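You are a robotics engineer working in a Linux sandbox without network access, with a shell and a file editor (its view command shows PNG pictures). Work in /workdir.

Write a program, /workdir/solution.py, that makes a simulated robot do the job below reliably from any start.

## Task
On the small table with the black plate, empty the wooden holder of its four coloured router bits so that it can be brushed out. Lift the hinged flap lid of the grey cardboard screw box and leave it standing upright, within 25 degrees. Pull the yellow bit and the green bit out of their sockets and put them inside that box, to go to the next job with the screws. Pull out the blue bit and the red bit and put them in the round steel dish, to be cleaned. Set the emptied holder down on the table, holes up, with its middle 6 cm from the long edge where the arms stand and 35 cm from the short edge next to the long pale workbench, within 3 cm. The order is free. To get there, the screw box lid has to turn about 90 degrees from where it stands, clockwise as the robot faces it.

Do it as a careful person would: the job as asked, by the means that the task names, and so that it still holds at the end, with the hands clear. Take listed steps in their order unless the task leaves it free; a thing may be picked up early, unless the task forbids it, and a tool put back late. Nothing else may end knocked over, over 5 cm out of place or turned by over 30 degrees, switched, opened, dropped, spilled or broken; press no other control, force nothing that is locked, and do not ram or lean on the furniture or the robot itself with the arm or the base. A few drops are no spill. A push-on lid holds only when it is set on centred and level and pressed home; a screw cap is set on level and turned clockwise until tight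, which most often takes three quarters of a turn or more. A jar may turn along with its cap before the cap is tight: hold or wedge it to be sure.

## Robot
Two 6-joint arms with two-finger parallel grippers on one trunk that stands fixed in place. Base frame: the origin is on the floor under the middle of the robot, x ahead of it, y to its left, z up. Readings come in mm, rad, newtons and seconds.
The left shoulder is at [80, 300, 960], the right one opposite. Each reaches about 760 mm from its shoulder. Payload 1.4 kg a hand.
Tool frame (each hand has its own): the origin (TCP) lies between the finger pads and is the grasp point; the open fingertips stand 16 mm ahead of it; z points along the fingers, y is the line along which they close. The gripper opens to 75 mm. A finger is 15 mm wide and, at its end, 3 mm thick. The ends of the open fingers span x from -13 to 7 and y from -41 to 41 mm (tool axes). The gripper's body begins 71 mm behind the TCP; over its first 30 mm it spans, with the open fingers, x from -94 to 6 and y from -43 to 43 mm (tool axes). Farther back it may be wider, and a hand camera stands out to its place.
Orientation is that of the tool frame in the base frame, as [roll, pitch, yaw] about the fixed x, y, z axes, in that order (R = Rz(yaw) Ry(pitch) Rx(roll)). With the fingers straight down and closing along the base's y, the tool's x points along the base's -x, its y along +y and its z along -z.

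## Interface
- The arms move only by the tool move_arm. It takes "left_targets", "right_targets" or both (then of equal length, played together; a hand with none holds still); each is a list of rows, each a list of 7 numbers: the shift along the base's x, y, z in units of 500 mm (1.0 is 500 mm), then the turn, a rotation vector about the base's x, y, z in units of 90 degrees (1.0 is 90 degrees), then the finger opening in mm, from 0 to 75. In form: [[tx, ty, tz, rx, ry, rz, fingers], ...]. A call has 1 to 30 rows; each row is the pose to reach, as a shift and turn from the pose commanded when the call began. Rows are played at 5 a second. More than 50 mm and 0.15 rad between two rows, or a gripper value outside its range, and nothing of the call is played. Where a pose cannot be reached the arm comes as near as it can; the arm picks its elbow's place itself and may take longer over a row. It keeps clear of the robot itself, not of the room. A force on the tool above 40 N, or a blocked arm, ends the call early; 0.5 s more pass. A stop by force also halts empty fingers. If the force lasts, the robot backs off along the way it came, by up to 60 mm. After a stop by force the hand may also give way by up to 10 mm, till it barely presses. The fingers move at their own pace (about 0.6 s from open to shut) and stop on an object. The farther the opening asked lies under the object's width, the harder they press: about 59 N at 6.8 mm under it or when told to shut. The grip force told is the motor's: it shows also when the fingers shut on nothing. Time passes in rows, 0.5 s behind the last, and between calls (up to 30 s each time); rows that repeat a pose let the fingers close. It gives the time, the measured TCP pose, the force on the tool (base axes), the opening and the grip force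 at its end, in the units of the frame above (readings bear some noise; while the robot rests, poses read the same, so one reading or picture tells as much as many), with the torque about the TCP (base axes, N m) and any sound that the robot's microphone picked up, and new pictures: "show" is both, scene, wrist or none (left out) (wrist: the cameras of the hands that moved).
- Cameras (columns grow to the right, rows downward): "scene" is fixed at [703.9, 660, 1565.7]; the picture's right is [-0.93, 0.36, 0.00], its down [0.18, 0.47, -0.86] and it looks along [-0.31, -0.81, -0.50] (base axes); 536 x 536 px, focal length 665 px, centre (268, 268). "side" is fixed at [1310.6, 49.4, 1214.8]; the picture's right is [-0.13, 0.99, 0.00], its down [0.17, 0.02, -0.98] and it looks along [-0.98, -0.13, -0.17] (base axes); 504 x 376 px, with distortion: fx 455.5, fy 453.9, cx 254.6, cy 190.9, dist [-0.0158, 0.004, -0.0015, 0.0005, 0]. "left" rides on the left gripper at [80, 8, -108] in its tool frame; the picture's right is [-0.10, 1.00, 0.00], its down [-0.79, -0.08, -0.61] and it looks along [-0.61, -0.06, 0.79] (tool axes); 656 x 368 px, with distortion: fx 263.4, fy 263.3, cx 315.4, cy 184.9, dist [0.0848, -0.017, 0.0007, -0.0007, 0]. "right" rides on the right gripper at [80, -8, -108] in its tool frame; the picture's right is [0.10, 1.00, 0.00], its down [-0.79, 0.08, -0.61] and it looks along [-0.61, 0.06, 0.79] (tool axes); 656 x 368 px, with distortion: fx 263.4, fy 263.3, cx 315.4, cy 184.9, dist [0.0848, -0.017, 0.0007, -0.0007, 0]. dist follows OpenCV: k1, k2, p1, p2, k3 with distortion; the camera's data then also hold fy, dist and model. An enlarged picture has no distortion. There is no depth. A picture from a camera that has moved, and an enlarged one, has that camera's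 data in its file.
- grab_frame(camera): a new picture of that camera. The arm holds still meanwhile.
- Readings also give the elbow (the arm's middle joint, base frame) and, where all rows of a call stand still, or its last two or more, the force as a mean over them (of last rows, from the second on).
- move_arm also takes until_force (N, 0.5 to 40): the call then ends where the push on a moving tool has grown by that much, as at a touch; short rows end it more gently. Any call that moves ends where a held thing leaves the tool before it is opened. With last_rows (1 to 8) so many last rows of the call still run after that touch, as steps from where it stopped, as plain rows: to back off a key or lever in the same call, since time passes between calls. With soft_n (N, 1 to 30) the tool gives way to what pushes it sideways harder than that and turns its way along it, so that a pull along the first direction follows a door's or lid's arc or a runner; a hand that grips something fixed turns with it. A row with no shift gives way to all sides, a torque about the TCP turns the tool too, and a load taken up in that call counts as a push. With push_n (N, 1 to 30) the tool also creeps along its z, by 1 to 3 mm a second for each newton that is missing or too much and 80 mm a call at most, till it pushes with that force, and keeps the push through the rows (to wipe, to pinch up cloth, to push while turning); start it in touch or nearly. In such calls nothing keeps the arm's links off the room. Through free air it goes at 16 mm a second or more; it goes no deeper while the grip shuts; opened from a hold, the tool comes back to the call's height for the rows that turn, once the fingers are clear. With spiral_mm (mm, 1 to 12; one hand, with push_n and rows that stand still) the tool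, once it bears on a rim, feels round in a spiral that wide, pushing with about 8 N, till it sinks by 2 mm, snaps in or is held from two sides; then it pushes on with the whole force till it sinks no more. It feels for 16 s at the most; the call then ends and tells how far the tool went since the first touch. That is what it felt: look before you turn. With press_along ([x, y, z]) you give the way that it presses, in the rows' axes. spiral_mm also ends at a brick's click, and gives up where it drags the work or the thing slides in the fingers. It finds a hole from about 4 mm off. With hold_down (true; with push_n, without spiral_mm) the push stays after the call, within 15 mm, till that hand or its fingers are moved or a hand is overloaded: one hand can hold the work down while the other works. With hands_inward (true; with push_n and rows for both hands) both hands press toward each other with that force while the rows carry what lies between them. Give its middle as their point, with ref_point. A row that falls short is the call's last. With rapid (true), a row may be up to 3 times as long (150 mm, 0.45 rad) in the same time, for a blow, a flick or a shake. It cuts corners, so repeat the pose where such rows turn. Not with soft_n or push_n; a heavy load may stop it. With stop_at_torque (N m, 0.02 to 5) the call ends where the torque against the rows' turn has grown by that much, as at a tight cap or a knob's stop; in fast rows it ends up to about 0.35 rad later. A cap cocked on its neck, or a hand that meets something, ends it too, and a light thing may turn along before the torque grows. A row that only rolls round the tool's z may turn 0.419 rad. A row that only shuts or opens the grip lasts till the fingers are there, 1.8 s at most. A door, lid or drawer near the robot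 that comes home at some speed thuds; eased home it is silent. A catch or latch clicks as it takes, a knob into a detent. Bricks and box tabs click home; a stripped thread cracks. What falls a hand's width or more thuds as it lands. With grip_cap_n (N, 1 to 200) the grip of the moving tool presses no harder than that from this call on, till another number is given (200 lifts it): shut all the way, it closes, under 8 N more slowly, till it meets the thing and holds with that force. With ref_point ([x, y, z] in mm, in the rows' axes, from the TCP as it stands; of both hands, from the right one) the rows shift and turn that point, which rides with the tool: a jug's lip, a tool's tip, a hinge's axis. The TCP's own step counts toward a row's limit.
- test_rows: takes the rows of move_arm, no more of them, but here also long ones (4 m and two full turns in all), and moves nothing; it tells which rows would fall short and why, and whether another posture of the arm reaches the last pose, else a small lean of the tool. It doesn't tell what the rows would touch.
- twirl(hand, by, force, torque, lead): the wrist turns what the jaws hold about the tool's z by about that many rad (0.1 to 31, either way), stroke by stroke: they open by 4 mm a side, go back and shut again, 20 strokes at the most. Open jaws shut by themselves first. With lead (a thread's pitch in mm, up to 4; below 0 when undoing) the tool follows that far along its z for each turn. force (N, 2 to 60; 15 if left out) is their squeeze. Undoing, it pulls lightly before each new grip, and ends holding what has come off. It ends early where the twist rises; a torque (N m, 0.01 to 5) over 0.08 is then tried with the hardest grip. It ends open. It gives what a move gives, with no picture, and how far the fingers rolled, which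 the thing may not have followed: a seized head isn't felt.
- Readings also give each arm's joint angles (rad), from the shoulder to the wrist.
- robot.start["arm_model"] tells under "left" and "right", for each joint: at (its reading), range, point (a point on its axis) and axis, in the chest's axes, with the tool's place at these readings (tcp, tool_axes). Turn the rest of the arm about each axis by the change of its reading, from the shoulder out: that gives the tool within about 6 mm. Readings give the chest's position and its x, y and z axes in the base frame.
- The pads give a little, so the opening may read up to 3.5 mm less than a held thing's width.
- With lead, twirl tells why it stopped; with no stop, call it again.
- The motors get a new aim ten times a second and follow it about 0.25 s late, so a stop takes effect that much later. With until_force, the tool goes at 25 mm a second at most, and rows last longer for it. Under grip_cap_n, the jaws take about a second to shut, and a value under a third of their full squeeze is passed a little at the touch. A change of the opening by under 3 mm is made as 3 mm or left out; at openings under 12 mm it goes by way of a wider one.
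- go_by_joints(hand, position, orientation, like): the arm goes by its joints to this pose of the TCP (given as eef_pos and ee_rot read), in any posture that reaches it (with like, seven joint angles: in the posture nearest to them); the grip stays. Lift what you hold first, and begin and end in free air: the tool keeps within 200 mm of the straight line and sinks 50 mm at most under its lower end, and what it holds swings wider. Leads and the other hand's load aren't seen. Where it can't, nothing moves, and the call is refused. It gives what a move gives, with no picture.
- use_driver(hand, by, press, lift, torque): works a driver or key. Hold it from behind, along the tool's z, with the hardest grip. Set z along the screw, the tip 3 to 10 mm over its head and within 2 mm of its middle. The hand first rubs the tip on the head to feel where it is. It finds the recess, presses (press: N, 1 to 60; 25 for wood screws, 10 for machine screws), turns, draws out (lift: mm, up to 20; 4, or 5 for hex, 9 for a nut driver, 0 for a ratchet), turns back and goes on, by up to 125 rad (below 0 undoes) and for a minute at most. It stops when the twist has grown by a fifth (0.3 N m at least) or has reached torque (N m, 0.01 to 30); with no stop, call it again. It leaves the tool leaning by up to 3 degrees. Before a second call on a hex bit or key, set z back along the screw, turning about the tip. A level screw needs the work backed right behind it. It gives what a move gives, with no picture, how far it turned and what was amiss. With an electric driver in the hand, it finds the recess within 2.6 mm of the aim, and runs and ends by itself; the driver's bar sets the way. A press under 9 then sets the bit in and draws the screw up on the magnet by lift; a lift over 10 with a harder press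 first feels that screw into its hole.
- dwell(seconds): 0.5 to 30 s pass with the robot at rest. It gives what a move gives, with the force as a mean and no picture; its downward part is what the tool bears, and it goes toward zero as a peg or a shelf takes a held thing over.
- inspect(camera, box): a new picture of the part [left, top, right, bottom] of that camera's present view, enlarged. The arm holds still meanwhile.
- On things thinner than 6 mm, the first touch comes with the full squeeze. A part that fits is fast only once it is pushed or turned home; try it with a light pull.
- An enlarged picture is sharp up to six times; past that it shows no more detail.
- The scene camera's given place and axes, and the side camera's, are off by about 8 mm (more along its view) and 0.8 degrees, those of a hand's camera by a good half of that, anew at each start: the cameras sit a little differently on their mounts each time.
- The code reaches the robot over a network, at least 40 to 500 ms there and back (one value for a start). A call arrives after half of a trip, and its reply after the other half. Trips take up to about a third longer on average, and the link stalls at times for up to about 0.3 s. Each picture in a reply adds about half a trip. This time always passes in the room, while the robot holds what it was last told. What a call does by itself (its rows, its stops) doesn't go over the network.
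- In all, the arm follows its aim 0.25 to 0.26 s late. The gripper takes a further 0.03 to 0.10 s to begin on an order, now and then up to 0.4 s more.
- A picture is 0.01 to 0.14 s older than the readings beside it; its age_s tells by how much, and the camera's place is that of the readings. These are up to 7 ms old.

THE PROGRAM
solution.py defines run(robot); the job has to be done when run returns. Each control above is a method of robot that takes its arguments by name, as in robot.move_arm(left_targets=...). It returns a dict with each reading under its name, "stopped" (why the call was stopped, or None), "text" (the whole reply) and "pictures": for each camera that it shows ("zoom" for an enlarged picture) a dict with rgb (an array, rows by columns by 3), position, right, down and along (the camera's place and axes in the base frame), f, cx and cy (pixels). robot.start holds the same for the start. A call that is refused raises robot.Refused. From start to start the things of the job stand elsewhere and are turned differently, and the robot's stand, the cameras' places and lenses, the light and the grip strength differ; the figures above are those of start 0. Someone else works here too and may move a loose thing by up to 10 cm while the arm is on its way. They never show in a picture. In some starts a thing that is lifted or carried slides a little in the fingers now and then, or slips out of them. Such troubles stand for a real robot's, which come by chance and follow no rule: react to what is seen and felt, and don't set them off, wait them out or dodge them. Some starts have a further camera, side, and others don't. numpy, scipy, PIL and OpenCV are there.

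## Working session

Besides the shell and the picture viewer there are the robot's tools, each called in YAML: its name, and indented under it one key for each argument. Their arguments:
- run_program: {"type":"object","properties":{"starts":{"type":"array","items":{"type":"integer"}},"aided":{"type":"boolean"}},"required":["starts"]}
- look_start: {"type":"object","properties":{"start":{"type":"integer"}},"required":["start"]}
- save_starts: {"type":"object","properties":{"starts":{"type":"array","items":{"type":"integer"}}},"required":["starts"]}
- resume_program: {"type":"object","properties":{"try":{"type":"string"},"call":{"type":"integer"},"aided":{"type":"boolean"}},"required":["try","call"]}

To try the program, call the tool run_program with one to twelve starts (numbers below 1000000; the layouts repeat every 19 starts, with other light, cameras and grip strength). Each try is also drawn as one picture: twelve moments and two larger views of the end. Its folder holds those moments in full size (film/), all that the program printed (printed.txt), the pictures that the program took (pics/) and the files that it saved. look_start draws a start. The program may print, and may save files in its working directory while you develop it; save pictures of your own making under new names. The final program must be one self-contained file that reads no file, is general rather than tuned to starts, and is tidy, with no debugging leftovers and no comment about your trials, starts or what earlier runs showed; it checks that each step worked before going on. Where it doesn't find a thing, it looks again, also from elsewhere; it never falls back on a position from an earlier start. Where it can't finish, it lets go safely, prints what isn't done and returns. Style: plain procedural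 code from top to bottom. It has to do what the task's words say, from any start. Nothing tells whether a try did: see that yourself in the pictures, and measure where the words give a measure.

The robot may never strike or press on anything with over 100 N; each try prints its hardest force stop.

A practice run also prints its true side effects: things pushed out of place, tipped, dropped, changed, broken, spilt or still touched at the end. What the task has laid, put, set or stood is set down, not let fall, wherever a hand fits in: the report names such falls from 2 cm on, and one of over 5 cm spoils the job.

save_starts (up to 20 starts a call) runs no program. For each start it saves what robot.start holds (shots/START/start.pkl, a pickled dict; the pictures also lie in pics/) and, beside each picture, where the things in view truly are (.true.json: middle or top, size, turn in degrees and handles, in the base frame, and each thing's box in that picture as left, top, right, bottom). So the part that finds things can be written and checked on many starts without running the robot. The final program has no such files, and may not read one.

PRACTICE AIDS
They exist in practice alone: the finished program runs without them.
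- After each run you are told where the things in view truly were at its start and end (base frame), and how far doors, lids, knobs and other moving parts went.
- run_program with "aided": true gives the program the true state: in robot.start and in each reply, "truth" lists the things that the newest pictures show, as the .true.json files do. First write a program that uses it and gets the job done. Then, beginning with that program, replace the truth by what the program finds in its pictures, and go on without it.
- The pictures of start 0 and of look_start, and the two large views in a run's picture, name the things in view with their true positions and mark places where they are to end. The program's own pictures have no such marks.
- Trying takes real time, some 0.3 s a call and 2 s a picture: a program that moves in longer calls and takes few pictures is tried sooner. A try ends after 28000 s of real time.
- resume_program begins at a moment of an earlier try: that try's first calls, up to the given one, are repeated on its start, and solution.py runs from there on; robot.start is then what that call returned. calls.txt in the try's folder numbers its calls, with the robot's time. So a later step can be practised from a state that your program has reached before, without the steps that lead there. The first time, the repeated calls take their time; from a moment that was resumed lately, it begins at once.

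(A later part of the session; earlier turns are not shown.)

```bash
cd /workdir && cat src/g_job.py; cat dev.py; cat ev.py
```

```text
# ---------------------------------------------------------------- the job

STEPS = {"red": "the red bit into the dish", "blue": "the blue bit into the dish",
         "lid": "the lid upright", "green": "the green bit into the box",
         "yellow": "the yellow bit into the box", "holder": "the holder to its place"}
LID_TOLERANCE = np.radians(14)
HOLDER_TOLERANCE = 18


def wake_arms(robot, world):
    """Draws both arms back from the table's edge, to where they wait while the other works."""
    arms = []
    for hand in SIDE:
        arm = {"hand": hand, "first base": world["table"], "base": world["table"], "offsets": np.zeros(6),
               "sag": np.zeros(6), "sightings": [], "load": (), "opening": 75}
        note(arm, robot.start)
        arm["command"] = arm["target"] = arm["joints"]
        arm["mount"], arm["mount match"] = find_mount(robot.start["pictures"][hand], arm)
        follow(robot, arm, [shifted(tool_pose(arm), [-50, 0, 70])], 25)
        arm["home"] = arm["target"]
        arms.append(arm)
    for arm, other in zip(arms, arms[::-1]):
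        arm["neighbour"] = moved(tool_pose(other), [block((-140, 110), (-65, 65), (-260, 20))])
    return arms


def park(robot, arm, world):
    if np.abs(arm["target"] - arm["home"]).max() > 0.01:
        travel(robot, arm, world, arm["home"])


def bring_in(robot, arms, arm, world):
    """Gives an arm the table to itself; the first time, its hand sees the table from well above."""
    for other in arms:
        if other is not arm:
            park(robot, other, world)
    for _ in range(3):
        if not arm["sightings"]:
            look_at(robot, arm, world, [170, 350 + 130 * SIDE[arm["hand"]], 0])
    if not arm["sightings"]:
        raise Trouble(f"the {arm['hand']} hand's camera does not make out the table")


def make_sure(robot, arms, world):
    """Confirms the places of the things that have been missed or newly found."""
    arm = loaded(arms) or arms[0]
    for name in sorted(world["unsure"] - {*arm["load"][:1]}):
        if name in world["unsure"]:
            bring_in(robot, arms, arm, world)
            confirm(robot, arm, world, name)


def outline(arm, world):
    """The corners of all things on the table, and of what a hand holds."""
    solids = obstacles(world, arm["load"][:1])
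    if arm["load"]:
        solids += moved(arm["load"][1], SHAPES[arm["load"][0]]["solids"])
    return np.concatenate([corners for corners, _ in solids])


def approach(robot, arms, world, make_plan):
    """Plans a move and goes to its start; looks on the way, and plans anew if things have changed."""
    doubts = []
    for _ in range(7):
        make_sure(robot, arms, world)
        plan = make_plan()
        if plan is None:
            raise Trouble("there is no way to reach it")
        arm, name = plan["arm"], plan["thing"]
        thing = "holder" if name in world["socketed"] else name
        way, before = np.linalg.inv(pose_of(world, name)) @ plan["way"], outline(arm, world)
        bring_in(robot, arms, arm, world)
        viewpoint = plan_close_view(arm, world, plan["way"][plan["key"]])
        for arrived in (False, True):
            if arrived:
                go_to_start(robot, plan, world)
            elif viewpoint is not None:
                travel(robot, arm, world, viewpoint)
            if thing not in look(robot, arm, world)[1] and not arrived and thing != "table":
                world["unsure"].add(thing)
            doubts += world["unsure"]
            world["unsure"] = {each for each in world["unsure"] if doubts.count(each) <= 2}
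            plan["way"] = pose_of(world, name) @ way
            drift = np.linalg.norm(outline(arm, world) - before, axis=1).max()
            if world["unsure"] or drift > 7 or reach(arm, plan["way"])[1].min() < 0.01:
                break
        else:
            return plan
    raise Trouble("what is seen does not settle")


def go_to_start(robot, plan, world):
    arm = plan["arm"]
    if not arm["load"]:
        set_fingers(robot, arm, plan["opening"])
    travel(robot, arm, world, reach(arm, plan["way"][0])[0])
    settle(robot, arm, 4)


def take_up(robot, arms, world, name, plan_use):
    """Grips a bit or the holder in a way that suits what plan_use plans, and lifts it."""
    plan = approach(robot, arms, world, lambda: plan_taking(arms, world, name, plan_use))
    arm, way = plan["arm"], plan["way"]
    follow(robot, arm, way[:3])
    settle(robot, arm, 1.5)
    set_fingers(robot, arm, 0)
    if not (41 if name == "holder" else 10) - 2 < arm["gap"] < width_of(name) + 4:
        set_fingers(robot, arm, plan["opening"])
        follow(robot, arm, way[1::-1])
        raise Trouble(f"the grip missed {called(name)}")
    arm["load"] = name, squared(name, np.linalg.inv(tool_pose(arm)) @ pose_of(world, name))
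    if name in world["socketed"]:
        world["socketed"].remove(name)
    elif name in BITS:
        del world["places"][name]
    follow(robot, arm, way[3:])
    look(robot, arm, world)


def let_go(robot, plan, world):
    """Lowers what a hand holds along a plan's way, opens the fingers and draws them away."""
    arm, way = plan["arm"], plan["way"]
    name, grip = arm["load"]
    follow(robot, arm, way)
    if tool_pose(arm)[2, 3] > way[-1, 2, 3] + 3:
        follow(robot, arm, [lifted(way[-1], way[-1, 2, 3] - tool_pose(arm)[2, 3])])
    arm["load"] = ()
    if name == "holder":
        pose = tool_pose(arm) @ grip
        world["places"][name] = np.array([*pose[:2, 3], np.arctan2(pose[1, 0], pose[0, 0])])
    set_fingers(robot, arm, plan["opening"])
    follow(robot, arm, way[-2::-1])


def holder_in_place(world):
    return np.hypot(*(world["places"]["holder"][:2] - HOLDER_GOAL)) < HOLDER_TOLERANCE


def lid_upright(world):
    return abs(world["places"]["box"][3] - UPRIGHT) < LID_TOLERANCE


def loaded(arms):
    return next((arm for arm in arms if arm["load"]), None)


def at_hand(world, colour):
    return colour in world["socketed"] or colour in world["places"]


def carry(robot, arms, world, name):
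    """Takes a bit to the dish or the box, or the holder to its place, and sees that it is there."""
    def make_plan():
        if name in BITS and BITS[name]["goal"] == "box" and not lid_upright(world):
            world["done"].discard("lid")
            raise Trouble("the lid no longer stands upright")
        return plan_put(arm, world, *arm["load"])

    if not loaded(arms):
        take_up(robot, arms, world, name, plan_put)
    arm = loaded(arms)
    let_go(robot, approach(robot, arms, world, make_plan), world)
    view, seen = look(robot, arm, world)
    if name == "holder":
        if name not in seen:
            confirm(robot, arm, world, name)
        if not holder_in_place(world):
            raise Trouble("the holder stands beside its place")
    elif view is None or not shows_in_goal(view, world, name):
        if find_bit(robot, arm, world, name, world["places"][BITS[name]["goal"]][:2]):
            return
        print(f"{called(name)} was let go in the {BITS[name]['goal']} and is nowhere else to be seen")
    world["done"].add(name)


def check_lid(robot, arm, world):
    for _ in range(3):
        view, seen = look_at(robot, arm, world, apply(pose_of(world, "box"), [-35, 0, 85]))
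        if view is not None and (fit_lid(view, world) or {"box", "lid"} <= seen):
            return
    find(robot, arm, world, "box")


def stand_lid(robot, arms, world):
    """Hooks under the lid's edge and swings it up, or back if it is too far open.

    Where the box faces away so that no finger fits under the edge, the shank of a bit that is to
    go into the box reaches round instead.
    """
    def make_plan():
        if loaded(arms):
            return plan_shank_push(loaded(arms), world, *loaded(arms)["load"])
        return plan_finger_push(arms[0], world) or plan_finger_push(arms[1], world)

    if not loaded(arms) and (make_plan() or {"merit": -np.inf})["merit"] < -18:
        for colour in ("green", "yellow"):
            if at_hand(world, colour) and plan_taking(arms, world, colour, plan_shank_push):
                take_up(robot, arms, world, colour, plan_shank_push)
                break
    plan = approach(robot, arms, world, make_plan)
    arm, way = plan["arm"], plan["way"]
    follow(robot, arm, way[:2], 7)
    settle(robot, arm, 2)
    world["places"]["box"] = np.append(world["places"]["box"][:3], UPRIGHT)
    follow(robot, arm, way[2:], 8)
    check_lid(robot, arm, world)
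    if not lid_upright(world):
        raise Trouble(f"the lid stands at {np.degrees(world['places']['box'][3]):.0f} degrees")
    world["done"].add("lid")


def recover(robot, arms, world, step):
    """After a step has gone wrong: draws clear, and finds out where things are now."""
    arm = max(arms, key=lambda arm: np.abs(arm["target"] - arm["home"]).max())
    near, unsure = np.clip(tool_pose(arm)[:2, 3], 60, TABLE - 60), {step, *arm["load"][:1]}
    note(arm, robot.dwell(seconds=2))
    if arm["gap"] < 6:
        arm["load"] = ()
    elif not arm["load"] and arm["opening"] == 0:
        set_fingers(robot, arm, min(arm["gap"] + 12, 75))
    _, seen = look_at(robot, arm, world, [*near, 20])
    for name in unsure - {*arm["load"][:1]}:
        if name == "lid":
            check_lid(robot, arm, world)
        elif name in BITS and not find_bit(robot, arm, world, name, near):
            print(f"{called(name)} is nowhere to be seen")
        elif name == "holder" and name not in seen:
            confirm(robot, arm, world, name)


def set_aside(robot, arms, world):
    """Puts down what a hand still holds: a bit in the dish if it can, else on the table."""
    arm = loaded(arms)
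    if arm:
        make_sure(robot, arms, world)
        name, grip = arm["load"]
        if name == "holder":
            plan = plan_standing(arm, world, grip, grid(range(50, 251, 50), range(100, 551, 50)))
        else:
            plan = plan_laying(arm, world, name, grip, "dish") or plan_laying(arm, world, name, grip, "table")
        if plan is None:
            raise Trouble(f"there is no room to put {called(name)} down")
        go_to_start(robot, plan, world)
        let_go(robot, plan, world)
        recover(robot, arms, world, name)


def can_begin(arms, world, step):
    if step in world["done"]:
        return False
    if step not in BITS:
        return step == "lid" or not world["socketed"]
    held = any(arm["load"][:1] == (step,) for arm in arms)
    return (held or at_hand(world, step)) and (BITS[step]["goal"] == "dish" or "lid" in world["done"])


def attempt(robot, arms, world, step):
    """Tries a step a few times."""
    for _ in range(4):
        if not can_begin(arms, world, step):
            break
        try:
            if loaded(arms) and loaded(arms)["load"][0] not in (("green", "yellow") if step == "lid" else [step]):
                set_aside(robot, arms, world)
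            if step == "lid":
                stand_lid(robot, arms, world)
            else:
                carry(robot, arms, world, step)
        except (Trouble, robot.Refused) as trouble:
            print(f"{STEPS[step]}: {trouble}")
            recover(robot, arms, world, step)


def review(robot, arms, world):
    """Sees from above whether the lid still stands and the holder is still in its place."""
    arm = arms[0]
    set_aside(robot, arms, world)
    bring_in(robot, arms, arm, world)
    check_lid(robot, arm, world)
    confirm(robot, arm, world, "holder")
    world["done"] -= {"lid", "holder"}
    if lid_upright(world):
        world["done"].add("lid")
    if holder_in_place(world) and not world["socketed"]:
        world["done"].add("holder")


def run(robot):
    world, arms = {"done": set()}, []
    try:
        world = survey(robot)
        arms = wake_arms(robot, world)
        make_sure(robot, arms, world)
        for _ in range(3):
            for step in STEPS:
                attempt(robot, arms, world, step)
            review(robot, arms, world)
            if len(world["done"]) == len(STEPS):
                break
    except (Trouble, robot.Refused) as trouble:
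        print(f"giving up: {trouble}")
    try:
        set_aside(robot, arms, world)
        for arm in arms:
            park(robot, arm, world)
    except (Trouble, robot.Refused) as trouble:
        print(f"the arms could not be drawn back: {trouble}")
    undone = [text for step, text in STEPS.items() if step not in world["done"]]
    print("not done: " + "; ".join(undone) if undone else "all done")


# ---- development hooks
import pickle, time, traceback, builtins
np.set_printoptions(precision=1, suppress=True, linewidth=220)
_log = open('log.txt', 'w'); _rec = []; _state = {'truth': {}, 't': 0, 'n': 0}
def L(*a): builtins.print('%6.1f' % _state['t'], '#%d' % _state['n'], *a, file=_log, flush=True)
def print(*a): L('PRINT', *a); builtins.print(*a)
_NAMES = {'flush trim router bit': 'green', 'cove router bit': 'yellow', 'dovetail router bit': 'blue', 'straight router bit': 'red', 'router bit holder': 'holder', 'screw box': 'box', 'screw box lid': 'lid', 'steel parts dish': 'dish'}
def _truth(o):
    for t in o.get('truth') or []:
        if t['name'] == 'router table front edge': _state['O'] = np.array(t['top']) - [40, 350, 0]
        if t['name'] in _NAMES:
            n = _NAMES[t['name']]; old = _state['truth'].get(n); _state['truth'][n] = t
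            key = lambda t: (t.get('centre'), t.get('yaw'), t.get('tilt'), t.get('now'))
            if old and key(old) != key(t): L('   truth', n, np.array(t['centre']) - _state.get('O', 0), 'yaw', t.get('yaw'), 'tilt', t.get('tilt'), 'now', t.get('now'))
class _Robot:
    def __init__(s, r): s.r = r; s.start = r.start; s.Refused = r.Refused; _truth(r.start)
    def __getattr__(s, name):
        def call(**kw):
            o = getattr(s.r, name)(**kw); _state['n'] += 1; _state['t'] = o.get('t', _state['t']); _state['o'] = o
            extra = [l for l in o['text'].split('\n') if l.strip() and not l.startswith(('left_', 'right_', 'chest', 't:', 'right joints', 'left joints'))]
            if name == 'move_arm' and (extra or o['stopped']): L('   !!', o['stopped'], extra)
            _truth(o)
            if kw.get('camera') in SIDE: _state['pic'] = o['pictures']
            return o
        return call
def _q(arm, pose):
    q = reach(arm, pose)[0]; return 'p%.0f s%.0f r%.0f' % (180 - np.degrees(q[1:4].sum()), np.degrees(q[4]) - 90, np.degrees(q[5]))
def _wrap(name, after):
    f = globals()[name]
    def g(*a, **k):
        pre = _state['pre'] = (tool_pose(a[1]), pickle.dumps((a[1], {k: v for k, v in a[2].items() if k != 'scene'}))) if name == 'look' else None
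        t0 = time.process_time(); r = f(*a, **k); after(r, a, pre, time.process_time() - t0); return r
    globals()[name] = g
def _errs(world):
    T = _state['truth']; O = _state.get('O'); out = []
    for n, p in world['places'].items():
        out.append('%s %s' % (n, np.r_[p[:2], np.degrees(p[2:4])] if n not in T or O is None else np.r_[p[:2] - (np.array(T[n]['centre']) - O)[:2], np.degrees(p[2:4])]))
    return ' '.join(out)
def _look(r, a, pre, dt):
    view, seen = r; arm = a[1]; now = tool_pose(arm)
    if view is not None: now = view['pose'] @ np.linalg.inv(arm['mount'])
    L('look', arm['hand'], 'at', now[:3, 3], 'surprise', (now - pre[0])[:3, 3], np.degrees(turn_between(pre[0], now)), 'FAILED' if view is None else ''.join(sorted(n[0] for n in seen)), '?' + ','.join(a[2]['unsure']) if a[2]['unsure'] else '', ' || '.join(_state.pop('regs')), _errs(a[2]))
    _rec.append({'n': _state['n'], 'picture': _state['pic'], 'before': pre[1], 'pose': now @ arm['mount'], 'tool': now, 'joints': arm['joints'], 'places': {k: v.copy() for k, v in a[2]['places'].items()}, 'truth': dict(_state['truth']), 'O': _state.get('O'), 'ok': view is not None})
_wrap('register', lambda r, a, p, dt: _state.setdefault('regs', []).append('%.2f: ' % r[0] + ' '.join('%s%.2f/%d' % (n[0], *q) for n, q in r[3].items())))
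def _drive(tag):
    def h(r, a, pre, dt):
        arm = a[1]; o = _state['o']
        L(' ', tag, arm['hand'], tool_pose(arm)[:3, 3], 'err', (tool_pose(arm) - pose_at(arm, arm['target']))[:3, 3], 'gap', arm['gap'], 'F', o.get(arm['hand'] + '_contact_force'))
    return h
_wrap('look', _look)
for _n in ('follow', 'settle', 'set_fingers', 'travel'): _wrap(_n, _drive(_n))
def _plan(p): return p and '%s %s %.1f %s' % (p['arm']['hand'], p['thing'], p['merit'], _q(p['arm'], p['way'][p['key']]))
_wrap('plan_taking', lambda r, a, p, dt: L('plan_taking', _plan(r), '%.0fs' % dt))
_wrap('find_in', lambda r, a, p, dt: L('find_in', a[2], 'f%.0f' % a[0]['f'], r, _errs(a[1]), '%.0fs' % dt))
_wrap('fit_lid', lambda r, a, p, dt: L('fit_lid', r, '%.1f' % np.degrees(a[1]['places']['box'][3]), 'true', _state['truth'].get('lid', {}).get('now')))
_wrap('find_mount', lambda r, a, p, dt: L('mount', r[0][:3, 3], '%.2f' % r[1]))
_wrap('approach', lambda r, a, p, dt: L('approach', _plan(r)))
_wrap('shows_in_goal', lambda r, a, p, dt: L('in_goal', a[2], r))
_wrap('shows_in_socket', lambda r, a, p, dt: L('in_socket', a[2], r))
_wrap('find_grip', lambda r, a, p, dt: np.abs(r - a[2]).max() > 2.5 and L('find_grip', a[1], (r - a[2])[:3, 3], np.degrees(turn_between(a[2], r))))
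_plays = []
_wrap('play', lambda r, a, p, dt: _plays.append((a[1]['hand'], np.array(a[2]), a[1]['target'], a[1]['joints'], a[1]['load'][:1], _state['o'][a[1]['hand'] + '_eef_pos'], _state['o'][a[1]['hand'] + '_ee_rot'])))
_run = run
def run(robot):
    try: _run(_Robot(robot))
    except Exception: L(traceback.format_exc()); raise
    finally: pickle.dump(_rec, open('rec.pkl', 'wb')); pickle.dump(_plays, open('plays.pkl', 'wb'))
"""Events of runs: prints, doubts, slides and jumps of box, dish and holder."""
import sys,re,glob,numpy as np
for d in sorted(glob.glob('runs/%s_start*'%sys.argv[1]),key=lambda d:int(d.split('start')[1])):
    out=[];last={};loaded=False
    for l in open(d+'/log.txt'):
        m=re.match(r'\s*([\d.]+) #(\d+)\s+(.*)',l)
        if not m:
            out.append(l.strip());continue
        n,t=m[2],re.sub(r'\s+',' ',m[3])
        if t.startswith('truth'):
            k=t.split()[1];p=np.array(re.search(r'\[(.*?)\]',t)[1].split(),float)
            if k in('box','dish','holder') and k in last and 3<np.linalg.norm(p-last[k]) and (k!='holder' or max(p[2],last[k][2])<17): out.append('#%s %s moved %s'%(n,k,(p-last[k]).round()))
            last[k]=p
        elif t.startswith('PRINT') and 'all done' not in t: out.append('#%s %s'%(n,t[6:110]))
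        elif t.startswith('find_grip'):
            v=np.array(re.search(r'\[(.*?)\]',t)[1].split(),float)
            if np.linalg.norm(v)>5: out.append('#%s %s'%(n,t))
        elif t.startswith('look') and 'FAILED' in t: out.append('#%s lookFAIL'%n)
        elif t.startswith('look') and '?' in t and int(n)>13: out.append('#%s %s'%(n,re.search(r'\?\S+',t)[0]))
        elif t.startswith('find_in') and int(n)>8: out.append('#%s %s'%(n,' '.join(t.split()[:4])))
    print(d[5:],'; '.join(out)[:int(sys.argv[2]) if len(sys.argv)>2 else 700])
```

run_program:
  starts: [38,41,46,50,51,54,55,56]
  aided: true

```text
start 38: the program ran to its end; ended at 195 s after 124 calls; force stops 0; side effects: none; picture: runs/015_start38/film.png
truly, at the start (base frame, mm): screw box lid middle [599.0, -313.0, 945.0], turned to -0.0 degrees (shut 0.0, open 150.0); cove router bit middle [489.0, -221.0, 914.0], turned -50.0 degrees; screw box middle [598.0, -305.0, 912.0], turned -177.0 degrees; flush trim router bit middle [489.0, -253.0, 922.0], turned -30.0 degrees; dovetail router bit middle [489.0, -189.0, 915.0], turned -70.0 degrees; steel parts dish middle [625.0, -65.0, 901.0], turned 136.0 degrees; straight router bit middle [489.0, -157.0, 918.0], turned -90.0 degrees; router bit holder middle [489.0, -205.0, 895.0], turned -90.0 degrees; router table front edge top [400.0, 0.0, 880.0], turned -90.0 degrees; front left corner plate screw middle [488.0, 145.0, 873.0], slid to -0.0 (shut 0.0, open 8.0); front right middle plate screw middle [487.0, -47.0, 873.0], slid to -0.0 (shut 0.0, open 8.0); front left middle plate screw middle [488.0, 49.0, 873.0], slid to -0.0 (shut 0.0, open 8.0); thick pine board middle [540.0, -660.0, 897.0], turned -87.0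 degrees; cream driver bit middle [707.0, 133.0, 909.0], turned to -0.0 degrees (shut 0.0, open 360.0)
truly, at the end (base frame, mm): screw box lid middle [602.0, -365.0, 993.0], turned to 92.2 degrees (shut 0.0, open 150.0); cove router bit middle [611.0, -312.0, 910.0], turned -19.0 degrees; screw box middle [598.0, -305.0, 912.0], turned -177.0 degrees; flush trim router bit middle [616.0, -299.0, 901.0], turned 30.0 degrees; dovetail router bit middle [640.0, -75.0, 892.0], turned -9.0 degrees; steel parts dish middle [626.0, -65.0, 901.0], turned 137.0 degrees; straight router bit middle [652.0, -48.0, 892.0], turned 27.0 degrees; router bit holder middle [419.0, 1.0, 895.0], turned -70.0 degrees; router table front edge top [400.0, 0.0, 880.0], turned -90.0 degrees; front left corner plate screw middle [488.0, 145.0, 873.0], slid to -0.0 (shut 0.0, open 8.0); front left middle plate screw middle [488.0, 49.0, 873.0], slid to -0.0 (shut 0.0, open 8.0)
truly, parts that move: screw box lid turns from 0 (shut) to 150 (open) degrees: -0 at the start, -0 to 92.2 on the way, 92.2 at the end; front left corner plate screw slides from 0 (shut) to 8 (open) mm: -0 at the start, -0 to -0 on the way, -0 at the end; front right middle plate screw slides from 0 (shut) to 8 (open) mm: -0 at the start, -0 to -0 on the way, -0 at the end; front left middle plate screw slides from 0 (shut) to 8 (open) mm: -0 at the start, -0 to -0 on the way, -0 at the end; cream driver bit turns from 0 (shut) to 360 (open) degrees: -0 at the start, -0 to -0 on the way, -0 at the end; back right corner plate screw slides from 0 (shut) to 8 (open) mm: -0 at the start, -0 to -0 on the way, -0 at the end; right side plate screw slides from 0 (shut) to 8 (open) mm: -0 at the start, -0 to -0 on the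 way, -0 at the end; cream driver trigger slides from 0 (shut) to 8 (open) mm: -0 at the start, -0 to -0 on the way, -0 at the end
all done

start 41: the program ran to its end; ended at 261 s after 138 calls; force stops 0; side effects: none; picture: runs/015_start41/film.png
truly, at the start (base frame, mm): screw box lid middle [620.0, -191.0, 945.0], turned to -0.0 degrees (shut 0.0, open 150.0); cove router bit middle [489.0, -121.0, 914.0], turned -50.0 degrees; screw box middle [628.0, -195.0, 912.0], turned 64.0 degrees; flush trim router bit middle [489.0, -153.0, 922.0], turned -30.0 degrees; dovetail router bit middle [489.0, -89.0, 915.0], turned -70.0 degrees; steel parts dish middle [564.0, 124.0, 901.0], turned -42.0 degrees; straight router bit middle [489.0, -57.0, 918.0], turned -90.0 degrees; router bit holder middle [489.0, -105.0, 895.0], turned -90.0 degrees; router table front edge top [400.0, 100.0, 880.0], turned -90.0 degrees; thick pine board middle [540.0, -560.0, 897.0], turned -87.0 degrees; front right middle plate screw middle [487.0, 53.0, 873.0], slid to -0.0 (shut 0.0, open 8.0); pencil middle [635.0, -600.0, 884.0], turned -86.0 degrees; cream driver bit middle [707.0, 233.0, 909.0], turned to -0.0 degrees (shut 0.0, open 360.0); grey rag middle [767.0, -517.0, 908.0], its own corners [[732.0, -454.0, 885.0], [831.0, -526.0, 887.0], [672.0, -630.0, 915.0], [804.0, -493.0, 944.0]], 20% lying open
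truly, at the end (base frame, mm): screw box lid middle [573.0, -168.0, 993.0], turned to 93.4 degrees (shut 0.0, open 150.0); cove router bit middle [657.0, -189.0, 910.0], turned 129.0 degrees; screw box middle [628.0, -195.0, 912.0], turned 64.0 degrees; flush trim router bit middle [661.0, -210.0, 899.0], turned -8.0 degrees; dovetail router bit middle [580.0, 127.0, 892.0], turned 143.0 degrees; steel parts dish middle [565.0, 124.0, 901.0], turned -42.0 degrees; straight router bit middle [599.0, 124.0, 892.0], turned -3.0 degrees; router bit holder middle [417.0, 101.0, 895.0], turned -69.0 degrees; router table front edge top [400.0, 100.0, 880.0], turned -90.0 degrees; front right corner plate screw middle [487.0, -43.0, 873.0], slid to -0.0 (shut 0.0, open 8.0); thick pine board middle [540.0, -560.0, 897.0], turned -87.0 degrees; front right middle plate screw middle [487.0, 53.0, 873.0], slid to -0.0 (shut 0.0, open 8.0); pencil middle [635.0, -600.0, 884.0], turned -86.0 degrees
truly, parts that move: screw box lid turns from 0 (shut) to 150 (open) degrees: -0 at the start, -0 to 93.4 on the way, 93.4 at the end; front right middle plate screw slides from 0 (shut) to 8 (open) mm: -0 at the start, -0 to -0 on the way, -0 at the end; cream driver bit turns from 0 (shut) to 360 (open) degrees: -0 at the start, -0 to -0 on the way, -0 at the end; front left corner plate screw slides from 0 (shut) to 8 (open) mm: -0 at the start, -0 to -0 on the way, -0 at the end; front left middle plate screw slides from 0 (shut) to 8 (open) mm: -0 at the start, -0 to -0 on the way, -0 at the end; left side plate screw slides from 0 (shut) to 8 (open) mm: -0 at the start, -0 to -0 on the way, -0 at the end; right side plate screw slides from 0 (shut) to 8 (open) mm: -0 at the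 start, -0 to -0 on the way, -0 at the end; back right corner plate screw slides from 0 (shut) to 8 (open) mm: -0 at the start, -0 to -0 on the way, -0 at the end
all done

start 46: the program ran to its end; ended at 305 s after 143 calls; force stops 0; side effects: none; picture: runs/015_start46/film.png
truly, at the start (base frame, mm): screw box lid middle [745.0, -195.0, 945.0], turned to -0.0 degrees (shut 0.0, open 150.0); cove router bit middle [489.0, -121.0, 914.0], turned -50.0 degrees; screw box middle [739.0, -189.0, 912.0], turned -135.0 degrees; flush trim router bit middle [489.0, -153.0, 922.0], turned -30.0 degrees; dovetail router bit middle [489.0, -89.0, 915.0], turned -70.0 degrees; steel parts dish middle [639.0, 76.0, 901.0], turned -163.0 degrees; straight router bit middle [489.0, -57.0, 918.0], turned -90.0 degrees; router bit holder middle [489.0, -105.0, 895.0], turned -90.0 degrees; router table front edge top [400.0, 100.0, 880.0], turned -90.0 degrees; thick pine board middle [540.0, -560.0, 897.0], turned -87.0 degrees; front right middle plate screw middle [487.0, 53.0, 873.0], slid to -0.0 (shut 0.0, open 8.0); pencil middle [635.0, -600.0, 884.0], turned -86.0 degrees; cream driver bit middle [707.0, 233.0, 909.0], turned to -0.0 degrees (shut 0.0, open 360.0); grey rag middle [767.0, -517.0, 908.0], its own corners [[732.0, -454.0, 885.0], [831.0, -526.0, 887.0], [672.0, -630.0, 915.0], [804.0, -493.0, 944.0]], 20% lying open
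truly, at the end (base frame, mm): screw box lid middle [781.0, -231.0, 993.0], turned to 90.8 degrees (shut 0.0, open 150.0); cove router bit middle [736.0, -172.0, 912.0], turned 10.0 degrees; screw box middle [739.0, -189.0, 912.0], turned -135.0 degrees; flush trim router bit middle [737.0, -178.0, 901.0], turned 56.0 degrees; dovetail router bit middle [642.0, 82.0, 892.0], turned -53.0 degrees; steel parts dish middle [640.0, 75.0, 901.0], turned -163.0 degrees; straight router bit middle [655.0, 67.0, 892.0], turned 133.0 degrees; router bit holder middle [418.0, 98.0, 895.0], turned -110.0 degrees; router table front edge top [400.0, 100.0, 880.0], turned -90.0 degrees; front right corner plate screw middle [487.0, -43.0, 873.0], slid to -0.0 (shut 0.0, open 8.0); thick pine board middle [540.0, -560.0, 897.0], turned -87.0 degrees; front right middle plate screw middle [487.0, 53.0, 873.0], slid to -0.0 (shut 0.0, open 8.0); pencil middle [635.0, -600.0, 884.0], turned -86.0 degrees
truly, parts that move: screw box lid turns from 0 (shut) to 150 (open) degrees: -0 at the start, -0 to 90.8 on the way, 90.8 at the end; front right middle plate screw slides from 0 (shut) to 8 (open) mm: -0 at the start, -0 to -0 on the way, -0 at the end; cream driver bit turns from 0 (shut) to 360 (open) degrees: -0 at the start, -0 to -0 on the way, -0 at the end; right side plate screw slides from 0 (shut) to 8 (open) mm: -0 at the start, -0 to -0 on the way, -0 at the end; back right corner plate screw slides from 0 (shut) to 8 (open) mm: -0 at the start, -0 to -0 on the way, -0 at the end; front left middle plate screw slides from 0 (shut) to 8 (open) mm: -0 at the start, -0 to -0 on the way, -0 at the end; cream driver trigger slides from 0 (shut) to 8 (open) mm: -0 at the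 start, -0 to -0 on the way, -0 at the end; cream driver direction switch slides from -4 (shut) to 4 (open) mm: -4 at the start, -4 to -4 on the way, -4 at the end
all done

start 50: the program ran to its end; ended at 233 s after 131 calls; force stops 0; side effects: none; picture: runs/015_start50/film.png
truly, at the start (base frame, mm): screw box lid middle [652.0, -190.0, 945.0], turned to -0.0 degrees (shut 0.0, open 150.0); cove router bit middle [489.0, -121.0, 914.0], turned -50.0 degrees; screw box middle [645.0, -195.0, 912.0], turned -57.0 degrees; flush trim router bit middle [489.0, -153.0, 922.0], turned -30.0 degrees; dovetail router bit middle [489.0, -89.0, 915.0], turned -70.0 degrees; steel parts dish middle [629.0, 37.0, 901.0], turned -41.0 degrees; straight router bit middle [489.0, -57.0, 918.0], turned -90.0 degrees; router bit holder middle [489.0, -105.0, 895.0], turned -90.0 degrees; router table front edge top [400.0, 100.0, 880.0], turned -90.0 degrees; front left corner plate screw middle [488.0, 245.0, 873.0], slid to -0.0 (shut 0.0, open 8.0); thick pine board middle [540.0, -560.0, 897.0], turned -87.0 degrees; front right middle plate screw middle [487.0, 53.0, 873.0], slid to -0.0 (shut 0.0, open 8.0); cream driver bit middle [707.0, 233.0, 909.0], turned to -0.0 degrees (shut 0.0, open 360.0)
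truly, at the end (base frame, mm): screw box lid middle [694.0, -164.0, 993.0], turned to 89.9 degrees (shut 0.0, open 150.0); cove router bit middle [640.0, -185.0, 906.0], turned 173.0 degrees; screw box middle [645.0, -195.0, 912.0], turned -57.0 degrees; flush trim router bit middle [646.0, -209.0, 902.0], turned 143.0 degrees; dovetail router bit middle [634.0, 38.0, 892.0], turned -95.0 degrees; steel parts dish middle [629.0, 38.0, 901.0], turned -41.0 degrees; straight router bit middle [647.0, 65.0, 892.0], turned 57.0 degrees; router bit holder middle [419.0, 99.0, 895.0], turned -105.0 degrees; router table front edge top [400.0, 100.0, 880.0], turned -90.0 degrees; front left corner plate screw middle [488.0, 245.0, 873.0], slid to -0.0 (shut 0.0, open 8.0); front right corner plate screw middle [487.0, -43.0, 873.0], slid to -0.0 (shut 0.0, open 8.0); thick pine board middle [540.0, -560.0, 897.0], turned -87.0 degrees; front right middle plate screw middle [487.0, 53.0, 873.0], slid to -0.0 (shut 0.0, open 8.0)
truly, parts that move: screw box lid turns from 0 (shut) to 150 (open) degrees: -0 at the start, -0 to 89.9 on the way, 89.9 at the end; front left corner plate screw slides from 0 (shut) to 8 (open) mm: -0 at the start, -0 to -0 on the way, -0 at the end; front right middle plate screw slides from 0 (shut) to 8 (open) mm: -0 at the start, -0 to -0 on the way, -0 at the end; cream driver bit turns from 0 (shut) to 360 (open) degrees: -0 at the start, -0 to -0 on the way, -0 at the end; back right corner plate screw slides from 0 (shut) to 8 (open) mm: -0 at the start, -0 to -0 on the way, -0 at the end; back left middle plate screw slides from 0 (shut) to 8 (open) mm: -0 at the start, -0 to -0 on the way, -0 at the end; right side plate screw slides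 from 0 (shut) to 8 (open) mm: -0 at the start, -0 to -0 on the way, -0 at the end; back left corner plate screw slides from 0 (shut) to 8 (open) mm: 3 at the start, 3 to 3 on the way, 3 at the end
all done

start 51: the program ran to its end; ended at 210 s after 131 calls; force stops 0; side effects: none; picture: runs/015_start51/film.png
truly, at the start (base frame, mm): screw box lid middle [615.0, -199.0, 945.0], turned to -0.0 degrees (shut 0.0, open 150.0); cove router bit middle [489.0, -121.0, 914.0], turned -50.0 degrees; screw box middle [614.0, -191.0, 912.0], turned -174.0 degrees; flush trim router bit middle [489.0, -153.0, 922.0], turned -30.0 degrees; dovetail router bit middle [489.0, -89.0, 915.0], turned -70.0 degrees; steel parts dish middle [570.0, 125.0, 901.0], turned -165.0 degrees; straight router bit middle [489.0, -57.0, 918.0], turned -90.0 degrees; router bit holder middle [489.0, -105.0, 895.0], turned -90.0 degrees; router table front edge top [400.0, 100.0, 880.0], turned -90.0 degrees; thick pine board middle [540.0, -560.0, 897.0], turned -87.0 degrees; front right middle plate screw middle [487.0, 53.0, 873.0], slid to -0.0 (shut 0.0, open 8.0); pencil middle [635.0, -600.0, 884.0], turned -86.0 degrees; cream driver bit middle [707.0, 233.0, 909.0], turned to -0.0 degrees (shut 0.0, open 360.0); grey rag middle [767.0, -517.0, 908.0], its own corners [[732.0, -454.0, 885.0], [831.0, -526.0, 887.0], [672.0, -630.0, 915.0], [804.0, -493.0, 944.0]], 20% lying open
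truly, at the end (base frame, mm): screw box lid middle [621.0, -250.0, 993.0], turned to 91.3 degrees (shut 0.0, open 150.0); cove router bit middle [628.0, -164.0, 911.0], turned 52.0 degrees; screw box middle [614.0, -191.0, 912.0], turned -174.0 degrees; flush trim router bit middle [628.0, -176.0, 899.0], turned -15.0 degrees; dovetail router bit middle [577.0, 108.0, 898.0], turned 116.0 degrees; steel parts dish middle [570.0, 125.0, 901.0], turned -165.0 degrees; straight router bit middle [556.0, 123.0, 892.0], turned 7.0 degrees; router bit holder middle [418.0, 99.0, 895.0], turned -90.0 degrees; router table front edge top [400.0, 100.0, 880.0], turned -90.0 degrees; front left corner plate screw middle [488.0, 245.0, 873.0], slid to -0.0 (shut 0.0, open 8.0); front left middle plate screw middle [488.0, 149.0, 873.0], slid to -0.0 (shut 0.0, open 8.0); front right corner plate screw middle [487.0, -43.0, 873.0], slid to -0.0 (shut 0.0, open 8.0); thick pine board middle [540.0, -560.0, 897.0], turned -87.0 degrees; front right middle plate screw middle [487.0, 53.0, 873.0], slid to -0.0 (shut 0.0, open 8.0); left side plate screw middle [599.0, 245.0, 873.0], slid to -0.0 (shut 0.0, open 8.0); right side plate screw middle [600.0, -43.0, 873.0], slid to -0.0 (shut 0.0, open 8.0)
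truly, parts that move: screw box lid turns from 0 (shut) to 150 (open) degrees: -0 at the start, -0 to 91.3 on the way, 91.3 at the end; front right middle plate screw slides from 0 (shut) to 8 (open) mm: -0 at the start, -0 to -0 on the way, -0 at the end; cream driver bit turns from 0 (shut) to 360 (open) degrees: -0 at the start, -0 to -0 on the way, -0 at the end; front left middle plate screw slides from 0 (shut) to 8 (open) mm: -0 at the start, -0 to -0 on the way, -0 at the end; left side plate screw slides from 0 (shut) to 8 (open) mm: -0 at the start, -0 to -0 on the way, -0 at the end; right side plate screw slides from 0 (shut) to 8 (open) mm: -0 at the start, -0 to -0 on the way, -0 at the end; back right corner plate screw slides from 0 (shut) to 8 (open) mm: -0 at the start, -0 to -0 on the way, -0 at the end; front left corner plate screw slides from 0 (shut) to 8 (open) mm: -0 at the start, -0 to -0 on the way, -0 at the end
all done

start 54: the program ran to its end; ended at 344 s after 169 calls; force stops 0; side effects: none; picture: runs/015_start54/film.png
truly, at the start (base frame, mm): screw box lid middle [667.0, -196.0, 945.0], turned to -0.0 degrees (shut 0.0, open 150.0); cove router bit middle [489.0, -121.0, 914.0], turned -50.0 degrees; screw box middle [662.0, -189.0, 912.0], turned -142.0 degrees; flush trim router bit middle [489.0, -153.0, 922.0], turned -30.0 degrees; dovetail router bit middle [489.0, -89.0, 915.0], turned -70.0 degrees; steel parts dish middle [594.0, 126.0, 901.0], turned 174.0 degrees; straight router bit middle [489.0, -57.0, 918.0], turned -90.0 degrees; router bit holder middle [489.0, -105.0, 895.0], turned -90.0 degrees; router table front edge top [400.0, 100.0, 880.0], turned -90.0 degrees;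 front left corner plate screw middle [488.0, 245.0, 873.0], slid to -0.0 (shut 0.0, open 8.0); thick pine board middle [540.0, -560.0, 897.0], turned -87.0 degrees; front right middle plate screw middle [487.0, 53.0, 873.0], slid to -0.0 (shut 0.0, open 8.0); pencil middle [635.0, -600.0, 884.0], turned -86.0 degrees; cream driver bit middle [707.0, 233.0, 909.0], turned to -0.0 degrees (shut 0.0, open 360.0); grey rag middle [767.0, -517.0, 908.0], its own corners [[732.0, -454.0, 885.0], [831.0, -526.0, 887.0], [672.0, -630.0, 915.0], [804.0, -493.0, 944.0]], 20% lying open
truly, at the end (base frame, mm): screw box lid middle [700.0, -236.0, 993.0], turned to 92.3 degrees (shut 0.0, open 150.0); cove router bit middle [672.0, -188.0, 911.0], turned -67.0 degrees; screw box middle [662.0, -189.0, 912.0], turned -142.0 degrees; flush trim router bit middle [667.0, -171.0, 899.0], turned 17.0 degrees; dovetail router bit middle [580.0, 150.0, 892.0], turned 115.0 degrees; steel parts dish middle [594.0, 126.0, 901.0], turned 174.0 degrees; straight router bit middle [624.0, 112.0, 892.0], turned -26.0 degrees; router bit holder middle [419.0, 102.0, 895.0], turned -105.0 degrees; router table front edge top [400.0, 100.0, 880.0], turned -90.0 degrees; front left middle plate screw middle [488.0, 149.0, 873.0], slid to -0.0 (shut 0.0, open 8.0); front right corner plate screw middle [487.0, -43.0, 873.0], slid to 0.0 (shut 0.0, open 8.0); thick pine board middle [540.0, -560.0, 897.0], turned -87.0 degrees; front right middle plate screw middle [487.0, 53.0, 873.0], slid to -0.0 (shut 0.0, open 8.0); right side plate screw middle [600.0, -43.0, 873.0], slid to -0.0 (shut 0.0, open 8.0); pencil middle [635.0, -600.0, 884.0], turned -86.0 degrees
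truly, parts that move: screw box lid turns from 0 (shut) to 150 (open) degrees: -0 at the start, -0 to 92.3 on the way, 92.3 at the end; front left corner plate screw slides from 0 (shut) to 8 (open) mm: -0 at the start, -0 to -0 on the way, -0 at the end; front right middle plate screw slides from 0 (shut) to 8 (open) mm: -0 at the start, -0 to -0 on the way, -0 at the end; cream driver bit turns from 0 (shut) to 360 (open) degrees: -0 at the start, -0 to -0 on the way, -0 at the end; front left middle plate screw slides from 0 (shut) to 8 (open) mm: -0 at the start, -0 to -0 on the way, -0 at the end; left side plate screw slides from 0 (shut) to 8 (open) mm: -0 at the start, -0 to -0 on the way, -0 at the end; right side plate screw slides from 0 (shut) to 8 (open) mm: -0 at the start, -0 to -0 on the way, -0 at the end; cream driver trigger slides from 0 (shut) to 8 (open) mm: -0 at the start, -0 to -0 on the way, -0 at the end
the yellow bit into the box: the right hand has lost its hold
the holder to its place: the right hand has lost its hold
all done

start 55: the program ran to its end; ended at 452 s after 222 calls; force stops 0; side effects: none; picture: runs/015_start55/film.png
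truly, at the start (base frame, mm): screw box lid middle [611.0, -204.0, 945.0], turned to -0.0 degrees (shut 0.0, open 150.0); cove router bit middle [489.0, -121.0, 914.0], turned -50.0 degrees; screw box middle [603.0, -207.0, 912.0], turned -72.0 degrees; flush trim router bit middle [489.0, -153.0, 922.0], turned -30.0 degrees; dovetail router bit middle [489.0, -89.0, 915.0], turned -70.0 degrees; steel parts dish middle [670.0, 1.0, 901.0], turned -7.0 degrees; straight router bit middle [489.0, -57.0, 918.0], turned -90.0 degrees; router bit holder middle [489.0, -105.0, 895.0], turned -90.0 degrees; router table front edge top [400.0, 100.0, 880.0], turned -90.0 degrees; thick pine board middle [540.0, -560.0, 897.0], turned -87.0 degrees; front right middle plate screw middle [487.0, 53.0, 873.0], slid to -0.0 (shut 0.0, open 8.0); cream driver bit middle [707.0, 233.0, 909.0], turned to -0.0 degrees (shut 0.0, open 360.0); grey rag middle [767.0, -517.0, 908.0], its own corners [[732.0, -454.0, 885.0], [831.0, -526.0, 887.0], [672.0, -630.0, 915.0], [804.0, -493.0, 944.0]], 20% lying open
truly, at the end (base frame, mm): screw box lid middle [659.0, -189.0, 993.0], turned to 90.4 degrees (shut 0.0, open 150.0); cove router bit middle [579.0, -227.0, 911.0], turned 3.0 degrees; screw box middle [603.0, -207.0, 912.0], turned -72.0 degrees; flush trim router bit middle [595.0, -220.0, 901.0], turned 146.0 degrees; dovetail router bit middle [694.0, -22.0, 892.0], turned 130.0 degrees; steel parts dish middle [670.0, 1.0, 901.0], turned -7.0 degrees; straight router bit middle [643.0, 18.0, 892.0], turned -27.0 degrees; router bit holder middle [419.0, 100.0, 895.0], turned -110.0 degrees; router table front edge top [400.0, 100.0, 880.0], turned -90.0 degrees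; front right corner plate screw middle [487.0, -43.0, 873.0], slid to -0.0 (shut 0.0, open 8.0); thick pine board middle [540.0, -560.0, 897.0], turned -87.0 degrees; front right middle plate screw middle [487.0, 53.0, 873.0], slid to -0.0 (shut 0.0, open 8.0)
truly, parts that move: screw box lid turns from 0 (shut) to 150 (open) degrees: -0 at the start, -0 to 90.4 on the way, 90.4 at the end; front right middle plate screw slides from 0 (shut) to 8 (open) mm: -0 at the start, -0 to -0 on the way, -0 at the end; cream driver bit turns from 0 (shut) to 360 (open) degrees: -0 at the start, -0 to -0 on the way, -0 at the end; back right corner plate screw slides from 0 (shut) to 8 (open) mm: -0 at the start, -0 to -0 on the way, -0 at the end; back left middle plate screw slides from 0 (shut) to 8 (open) mm: -0 at the start, -0 to -0 on the way, -0 at the end; right side plate screw slides from 0 (shut) to 8 (open) mm: -0 at the start, -0 to -0 on the way, -0 at the end; cream driver trigger slides from 0 (shut) to 8 (open) mm: -0 at the start, -0 to -0 on the way, -0 at the end; cream driver direction switch slides from -4 (shut) to 4 (open) mm: -4 at the start, -4 to -4 on the way, -4 at the end
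the yellow bit into the box: the right hand has lost its hold
the yellow bit into the box: there is no way to reach it
the yellow bit into the box: there is no way to reach it
the yellow bit into the box: there is no way to reach it
all done

start 56: the program ran to its end; ended at 252 s after 139 calls; force stops 0; side effects: none; picture: runs/015_start56/film.png
truly, at the start (base frame, mm): screw box lid middle [689.0, -140.0, 945.0], turned to -0.0 degrees (shut 0.0, open 150.0); cove router bit middle [489.0, -121.0, 914.0], turned -50.0 degrees; screw box middle [681.0, -136.0, 912.0], turned -116.0 degrees; flush trim router bit middle [489.0, -153.0, 922.0], turned -30.0 degrees; dovetail router bit middle [489.0, -89.0, 915.0], turned -70.0 degrees; steel parts dish middle [665.0, 65.0, 901.0], turned 81.0 degrees; straight router bit middle [489.0, -57.0, 918.0], turned -90.0 degrees; router bit holder middle [489.0, -105.0, 895.0], turned -90.0 degrees; router table front edge top [400.0, 100.0, 880.0], turned -90.0 degrees; thick pine board middle [540.0, -560.0, 897.0], turned -87.0 degrees; front right middle plate screw middle [487.0, 53.0, 873.0], slid to -0.0 (shut 0.0, open 8.0); cream driver bit middle [707.0, 233.0, 909.0], turned to -0.0 degrees (shut 0.0, open 360.0); grey rag middle [767.0, -517.0, 908.0], its own corners [[732.0, -454.0, 885.0], [831.0, -526.0, 887.0], [672.0, -630.0, 915.0], [804.0, -493.0, 944.0]], 20% lying open
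truly, at the end (base frame, mm): screw box lid middle [735.0, -162.0, 993.0], turned to 91.9 degrees (shut 0.0, open 150.0); cove router bit middle [691.0, -131.0, 911.0], turned -137.0 degrees; screw box middle [681.0, -136.0, 912.0], turned -116.0 degrees; flush trim router bit middle [684.0, -124.0, 900.0], turned 40.0 degrees; dovetail router bit middle [667.0, 59.0, 892.0], turned -59.0 degrees; steel parts dish middle [666.0, 64.0, 901.0], turned 81.0 degrees; straight router bit middle [692.0, 51.0, 892.0], turned -15.0 degrees; router bit holder middle [419.0, 100.0, 895.0], turned -105.0 degrees; router table front edge top [400.0, 100.0, 880.0], turned -90.0 degrees; front right corner plate screw middle [487.0, -43.0, 873.0], slid to -0.0 (shut 0.0, open 8.0); thick pine board middle [540.0, -560.0, 897.0], turned -87.0 degrees; front right middle plate screw middle [487.0, 53.0, 873.0], slid to -0.0 (shut 0.0, open 8.0); right side plate screw middle [600.0, -43.0, 873.0], slid to -0.0 (shut 0.0, open 8.0); pencil middle [635.0, -600.0, 884.0], turned -86.0 degrees
truly, parts that move: screw box lid turns from 0 (shut) to 150 (open) degrees: -0 at the start, -0 to 91.9 on the way, 91.9 at the end; front right middle plate screw slides from 0 (shut) to 8 (open) mm: -0 at the start, -0 to -0 on the way, -0 at the end; cream driver bit turns from 0 (shut) to 360 (open) degrees: -0 at the start, -0 to -0 on the way, -0 at the end; front left corner plate screw slides from 0 (shut) to 8 (open) mm: -0 at the start, -0 to -0 on the way, -0 at the end; front left middle plate screw slides from 0 (shut) to 8 (open) mm: -0 at the start, -0 to -0 on the way, -0 at the end; left side plate screw slides from 0 (shut) to 8 (open) mm: -0 at the start, -0 to -0 on the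 way, -0 at the end; right side plate screw slides from 0 (shut) to 8 (open) mm: -0 at the start, -0 to -0 on the way, -0 at the end; back right corner plate screw slides from 0 (shut) to 8 (open) mm: -0 at the start, -0 to -0 on the way, -0 at the end
all done
```

```bash
cd /workdir && python ev.py 015 1500; cat lg.sh; grep -n "lost its hold" runs/015_start5[45]/log.txt
```

```text
015_start38 
015_start41 #9 find_in box f547 True; #15 ?dish; #74 lookFAIL
015_start46 #22 ?holder; #34 ?box
015_start50 #21 ?holder; #61 ?holder
015_start51 
015_start54 #38 ?box; #47 ?box; #59 ?box; #111 the yellow bit into the box: the right hand has lost its hold; #142 the holder to its place: the right hand has lost its hold
015_start55 #103 the yellow bit into the box: the right hand has lost its hold; #109 find_in yellow f263 True; #109 the yellow bit into the box: there is no way to reach it; #114 find_in yellow f263 True; #114 the yellow bit into the box: there is no way to reach it; #119 find_in yellow f263 True; #124 ?yellow; #124 find_in yellow f263 True; #126 the yellow bit into the box: there is no way to reach it; #129 ?yellow; #131 find_in yellow f263 True; #134 ?yellow; #136 ?yellow; #136 find_in yellow f263 True; #140 ?yellow; #142 ?yellow; #142 find_in yellow f263 True; #146 ?yellow; #149 ?yellow; #153 ?yellow; #155 ?yellow; #155 find_in yellow f263 False; #157 find_in yellow f732 False; #159 ?yellow; #159 find_in yellow f263 False; #161 ?yellow; #161 find_in yellow f263 False; #163 ?yellow; #163 find_in yellow f263 False; #165 ?yellow; #165 find_in yellow f263 False; #167 find_in yellow f263 True; #179 ?yellow; #181 ?yellow; #183 ?yellow; #183 find_in yellow f263 True; #190 ?yellow; #190 find_in yellow f263 True; #195 ?yellow; #197 ?yellow,box; #197 find_in yellow f263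 True; #208 find_grip yellow [-16.8 -0. 21.6] [-0. -2.9 0. ]; #210 find_grip yellow [-3.2 -0. 5.1] [-0. 0. -0.]
015_start56 #108 ?box; #112 ?box; #118 ?box
#!/bin/bash
# usage: lg.sh rundir [width]  -> log without motion and truth lines
grep -v -E '^\s*[0-9.]+ #[0-9]+ +(follow|settle|set_fingers|travel|truth|!! None)' runs/$1/log.txt | sed -E 's/ dish \[.*//; s/ +/ /g; s/surprise//; s/look right at/L/; s/look left at/LL/' | cut -c1-${2:-200}
runs/015_start54/log.txt:175: 231.8 #111 PRINT the yellow bit into the box: the right hand has lost its hold
runs/015_start54/log.txt:239: 293.9 #142 PRINT the holder to its place: the right hand has lost its hold
runs/015_start55/log.txt:154: 213.7 #103 PRINT the yellow bit into the box: the right hand has lost its hold
```

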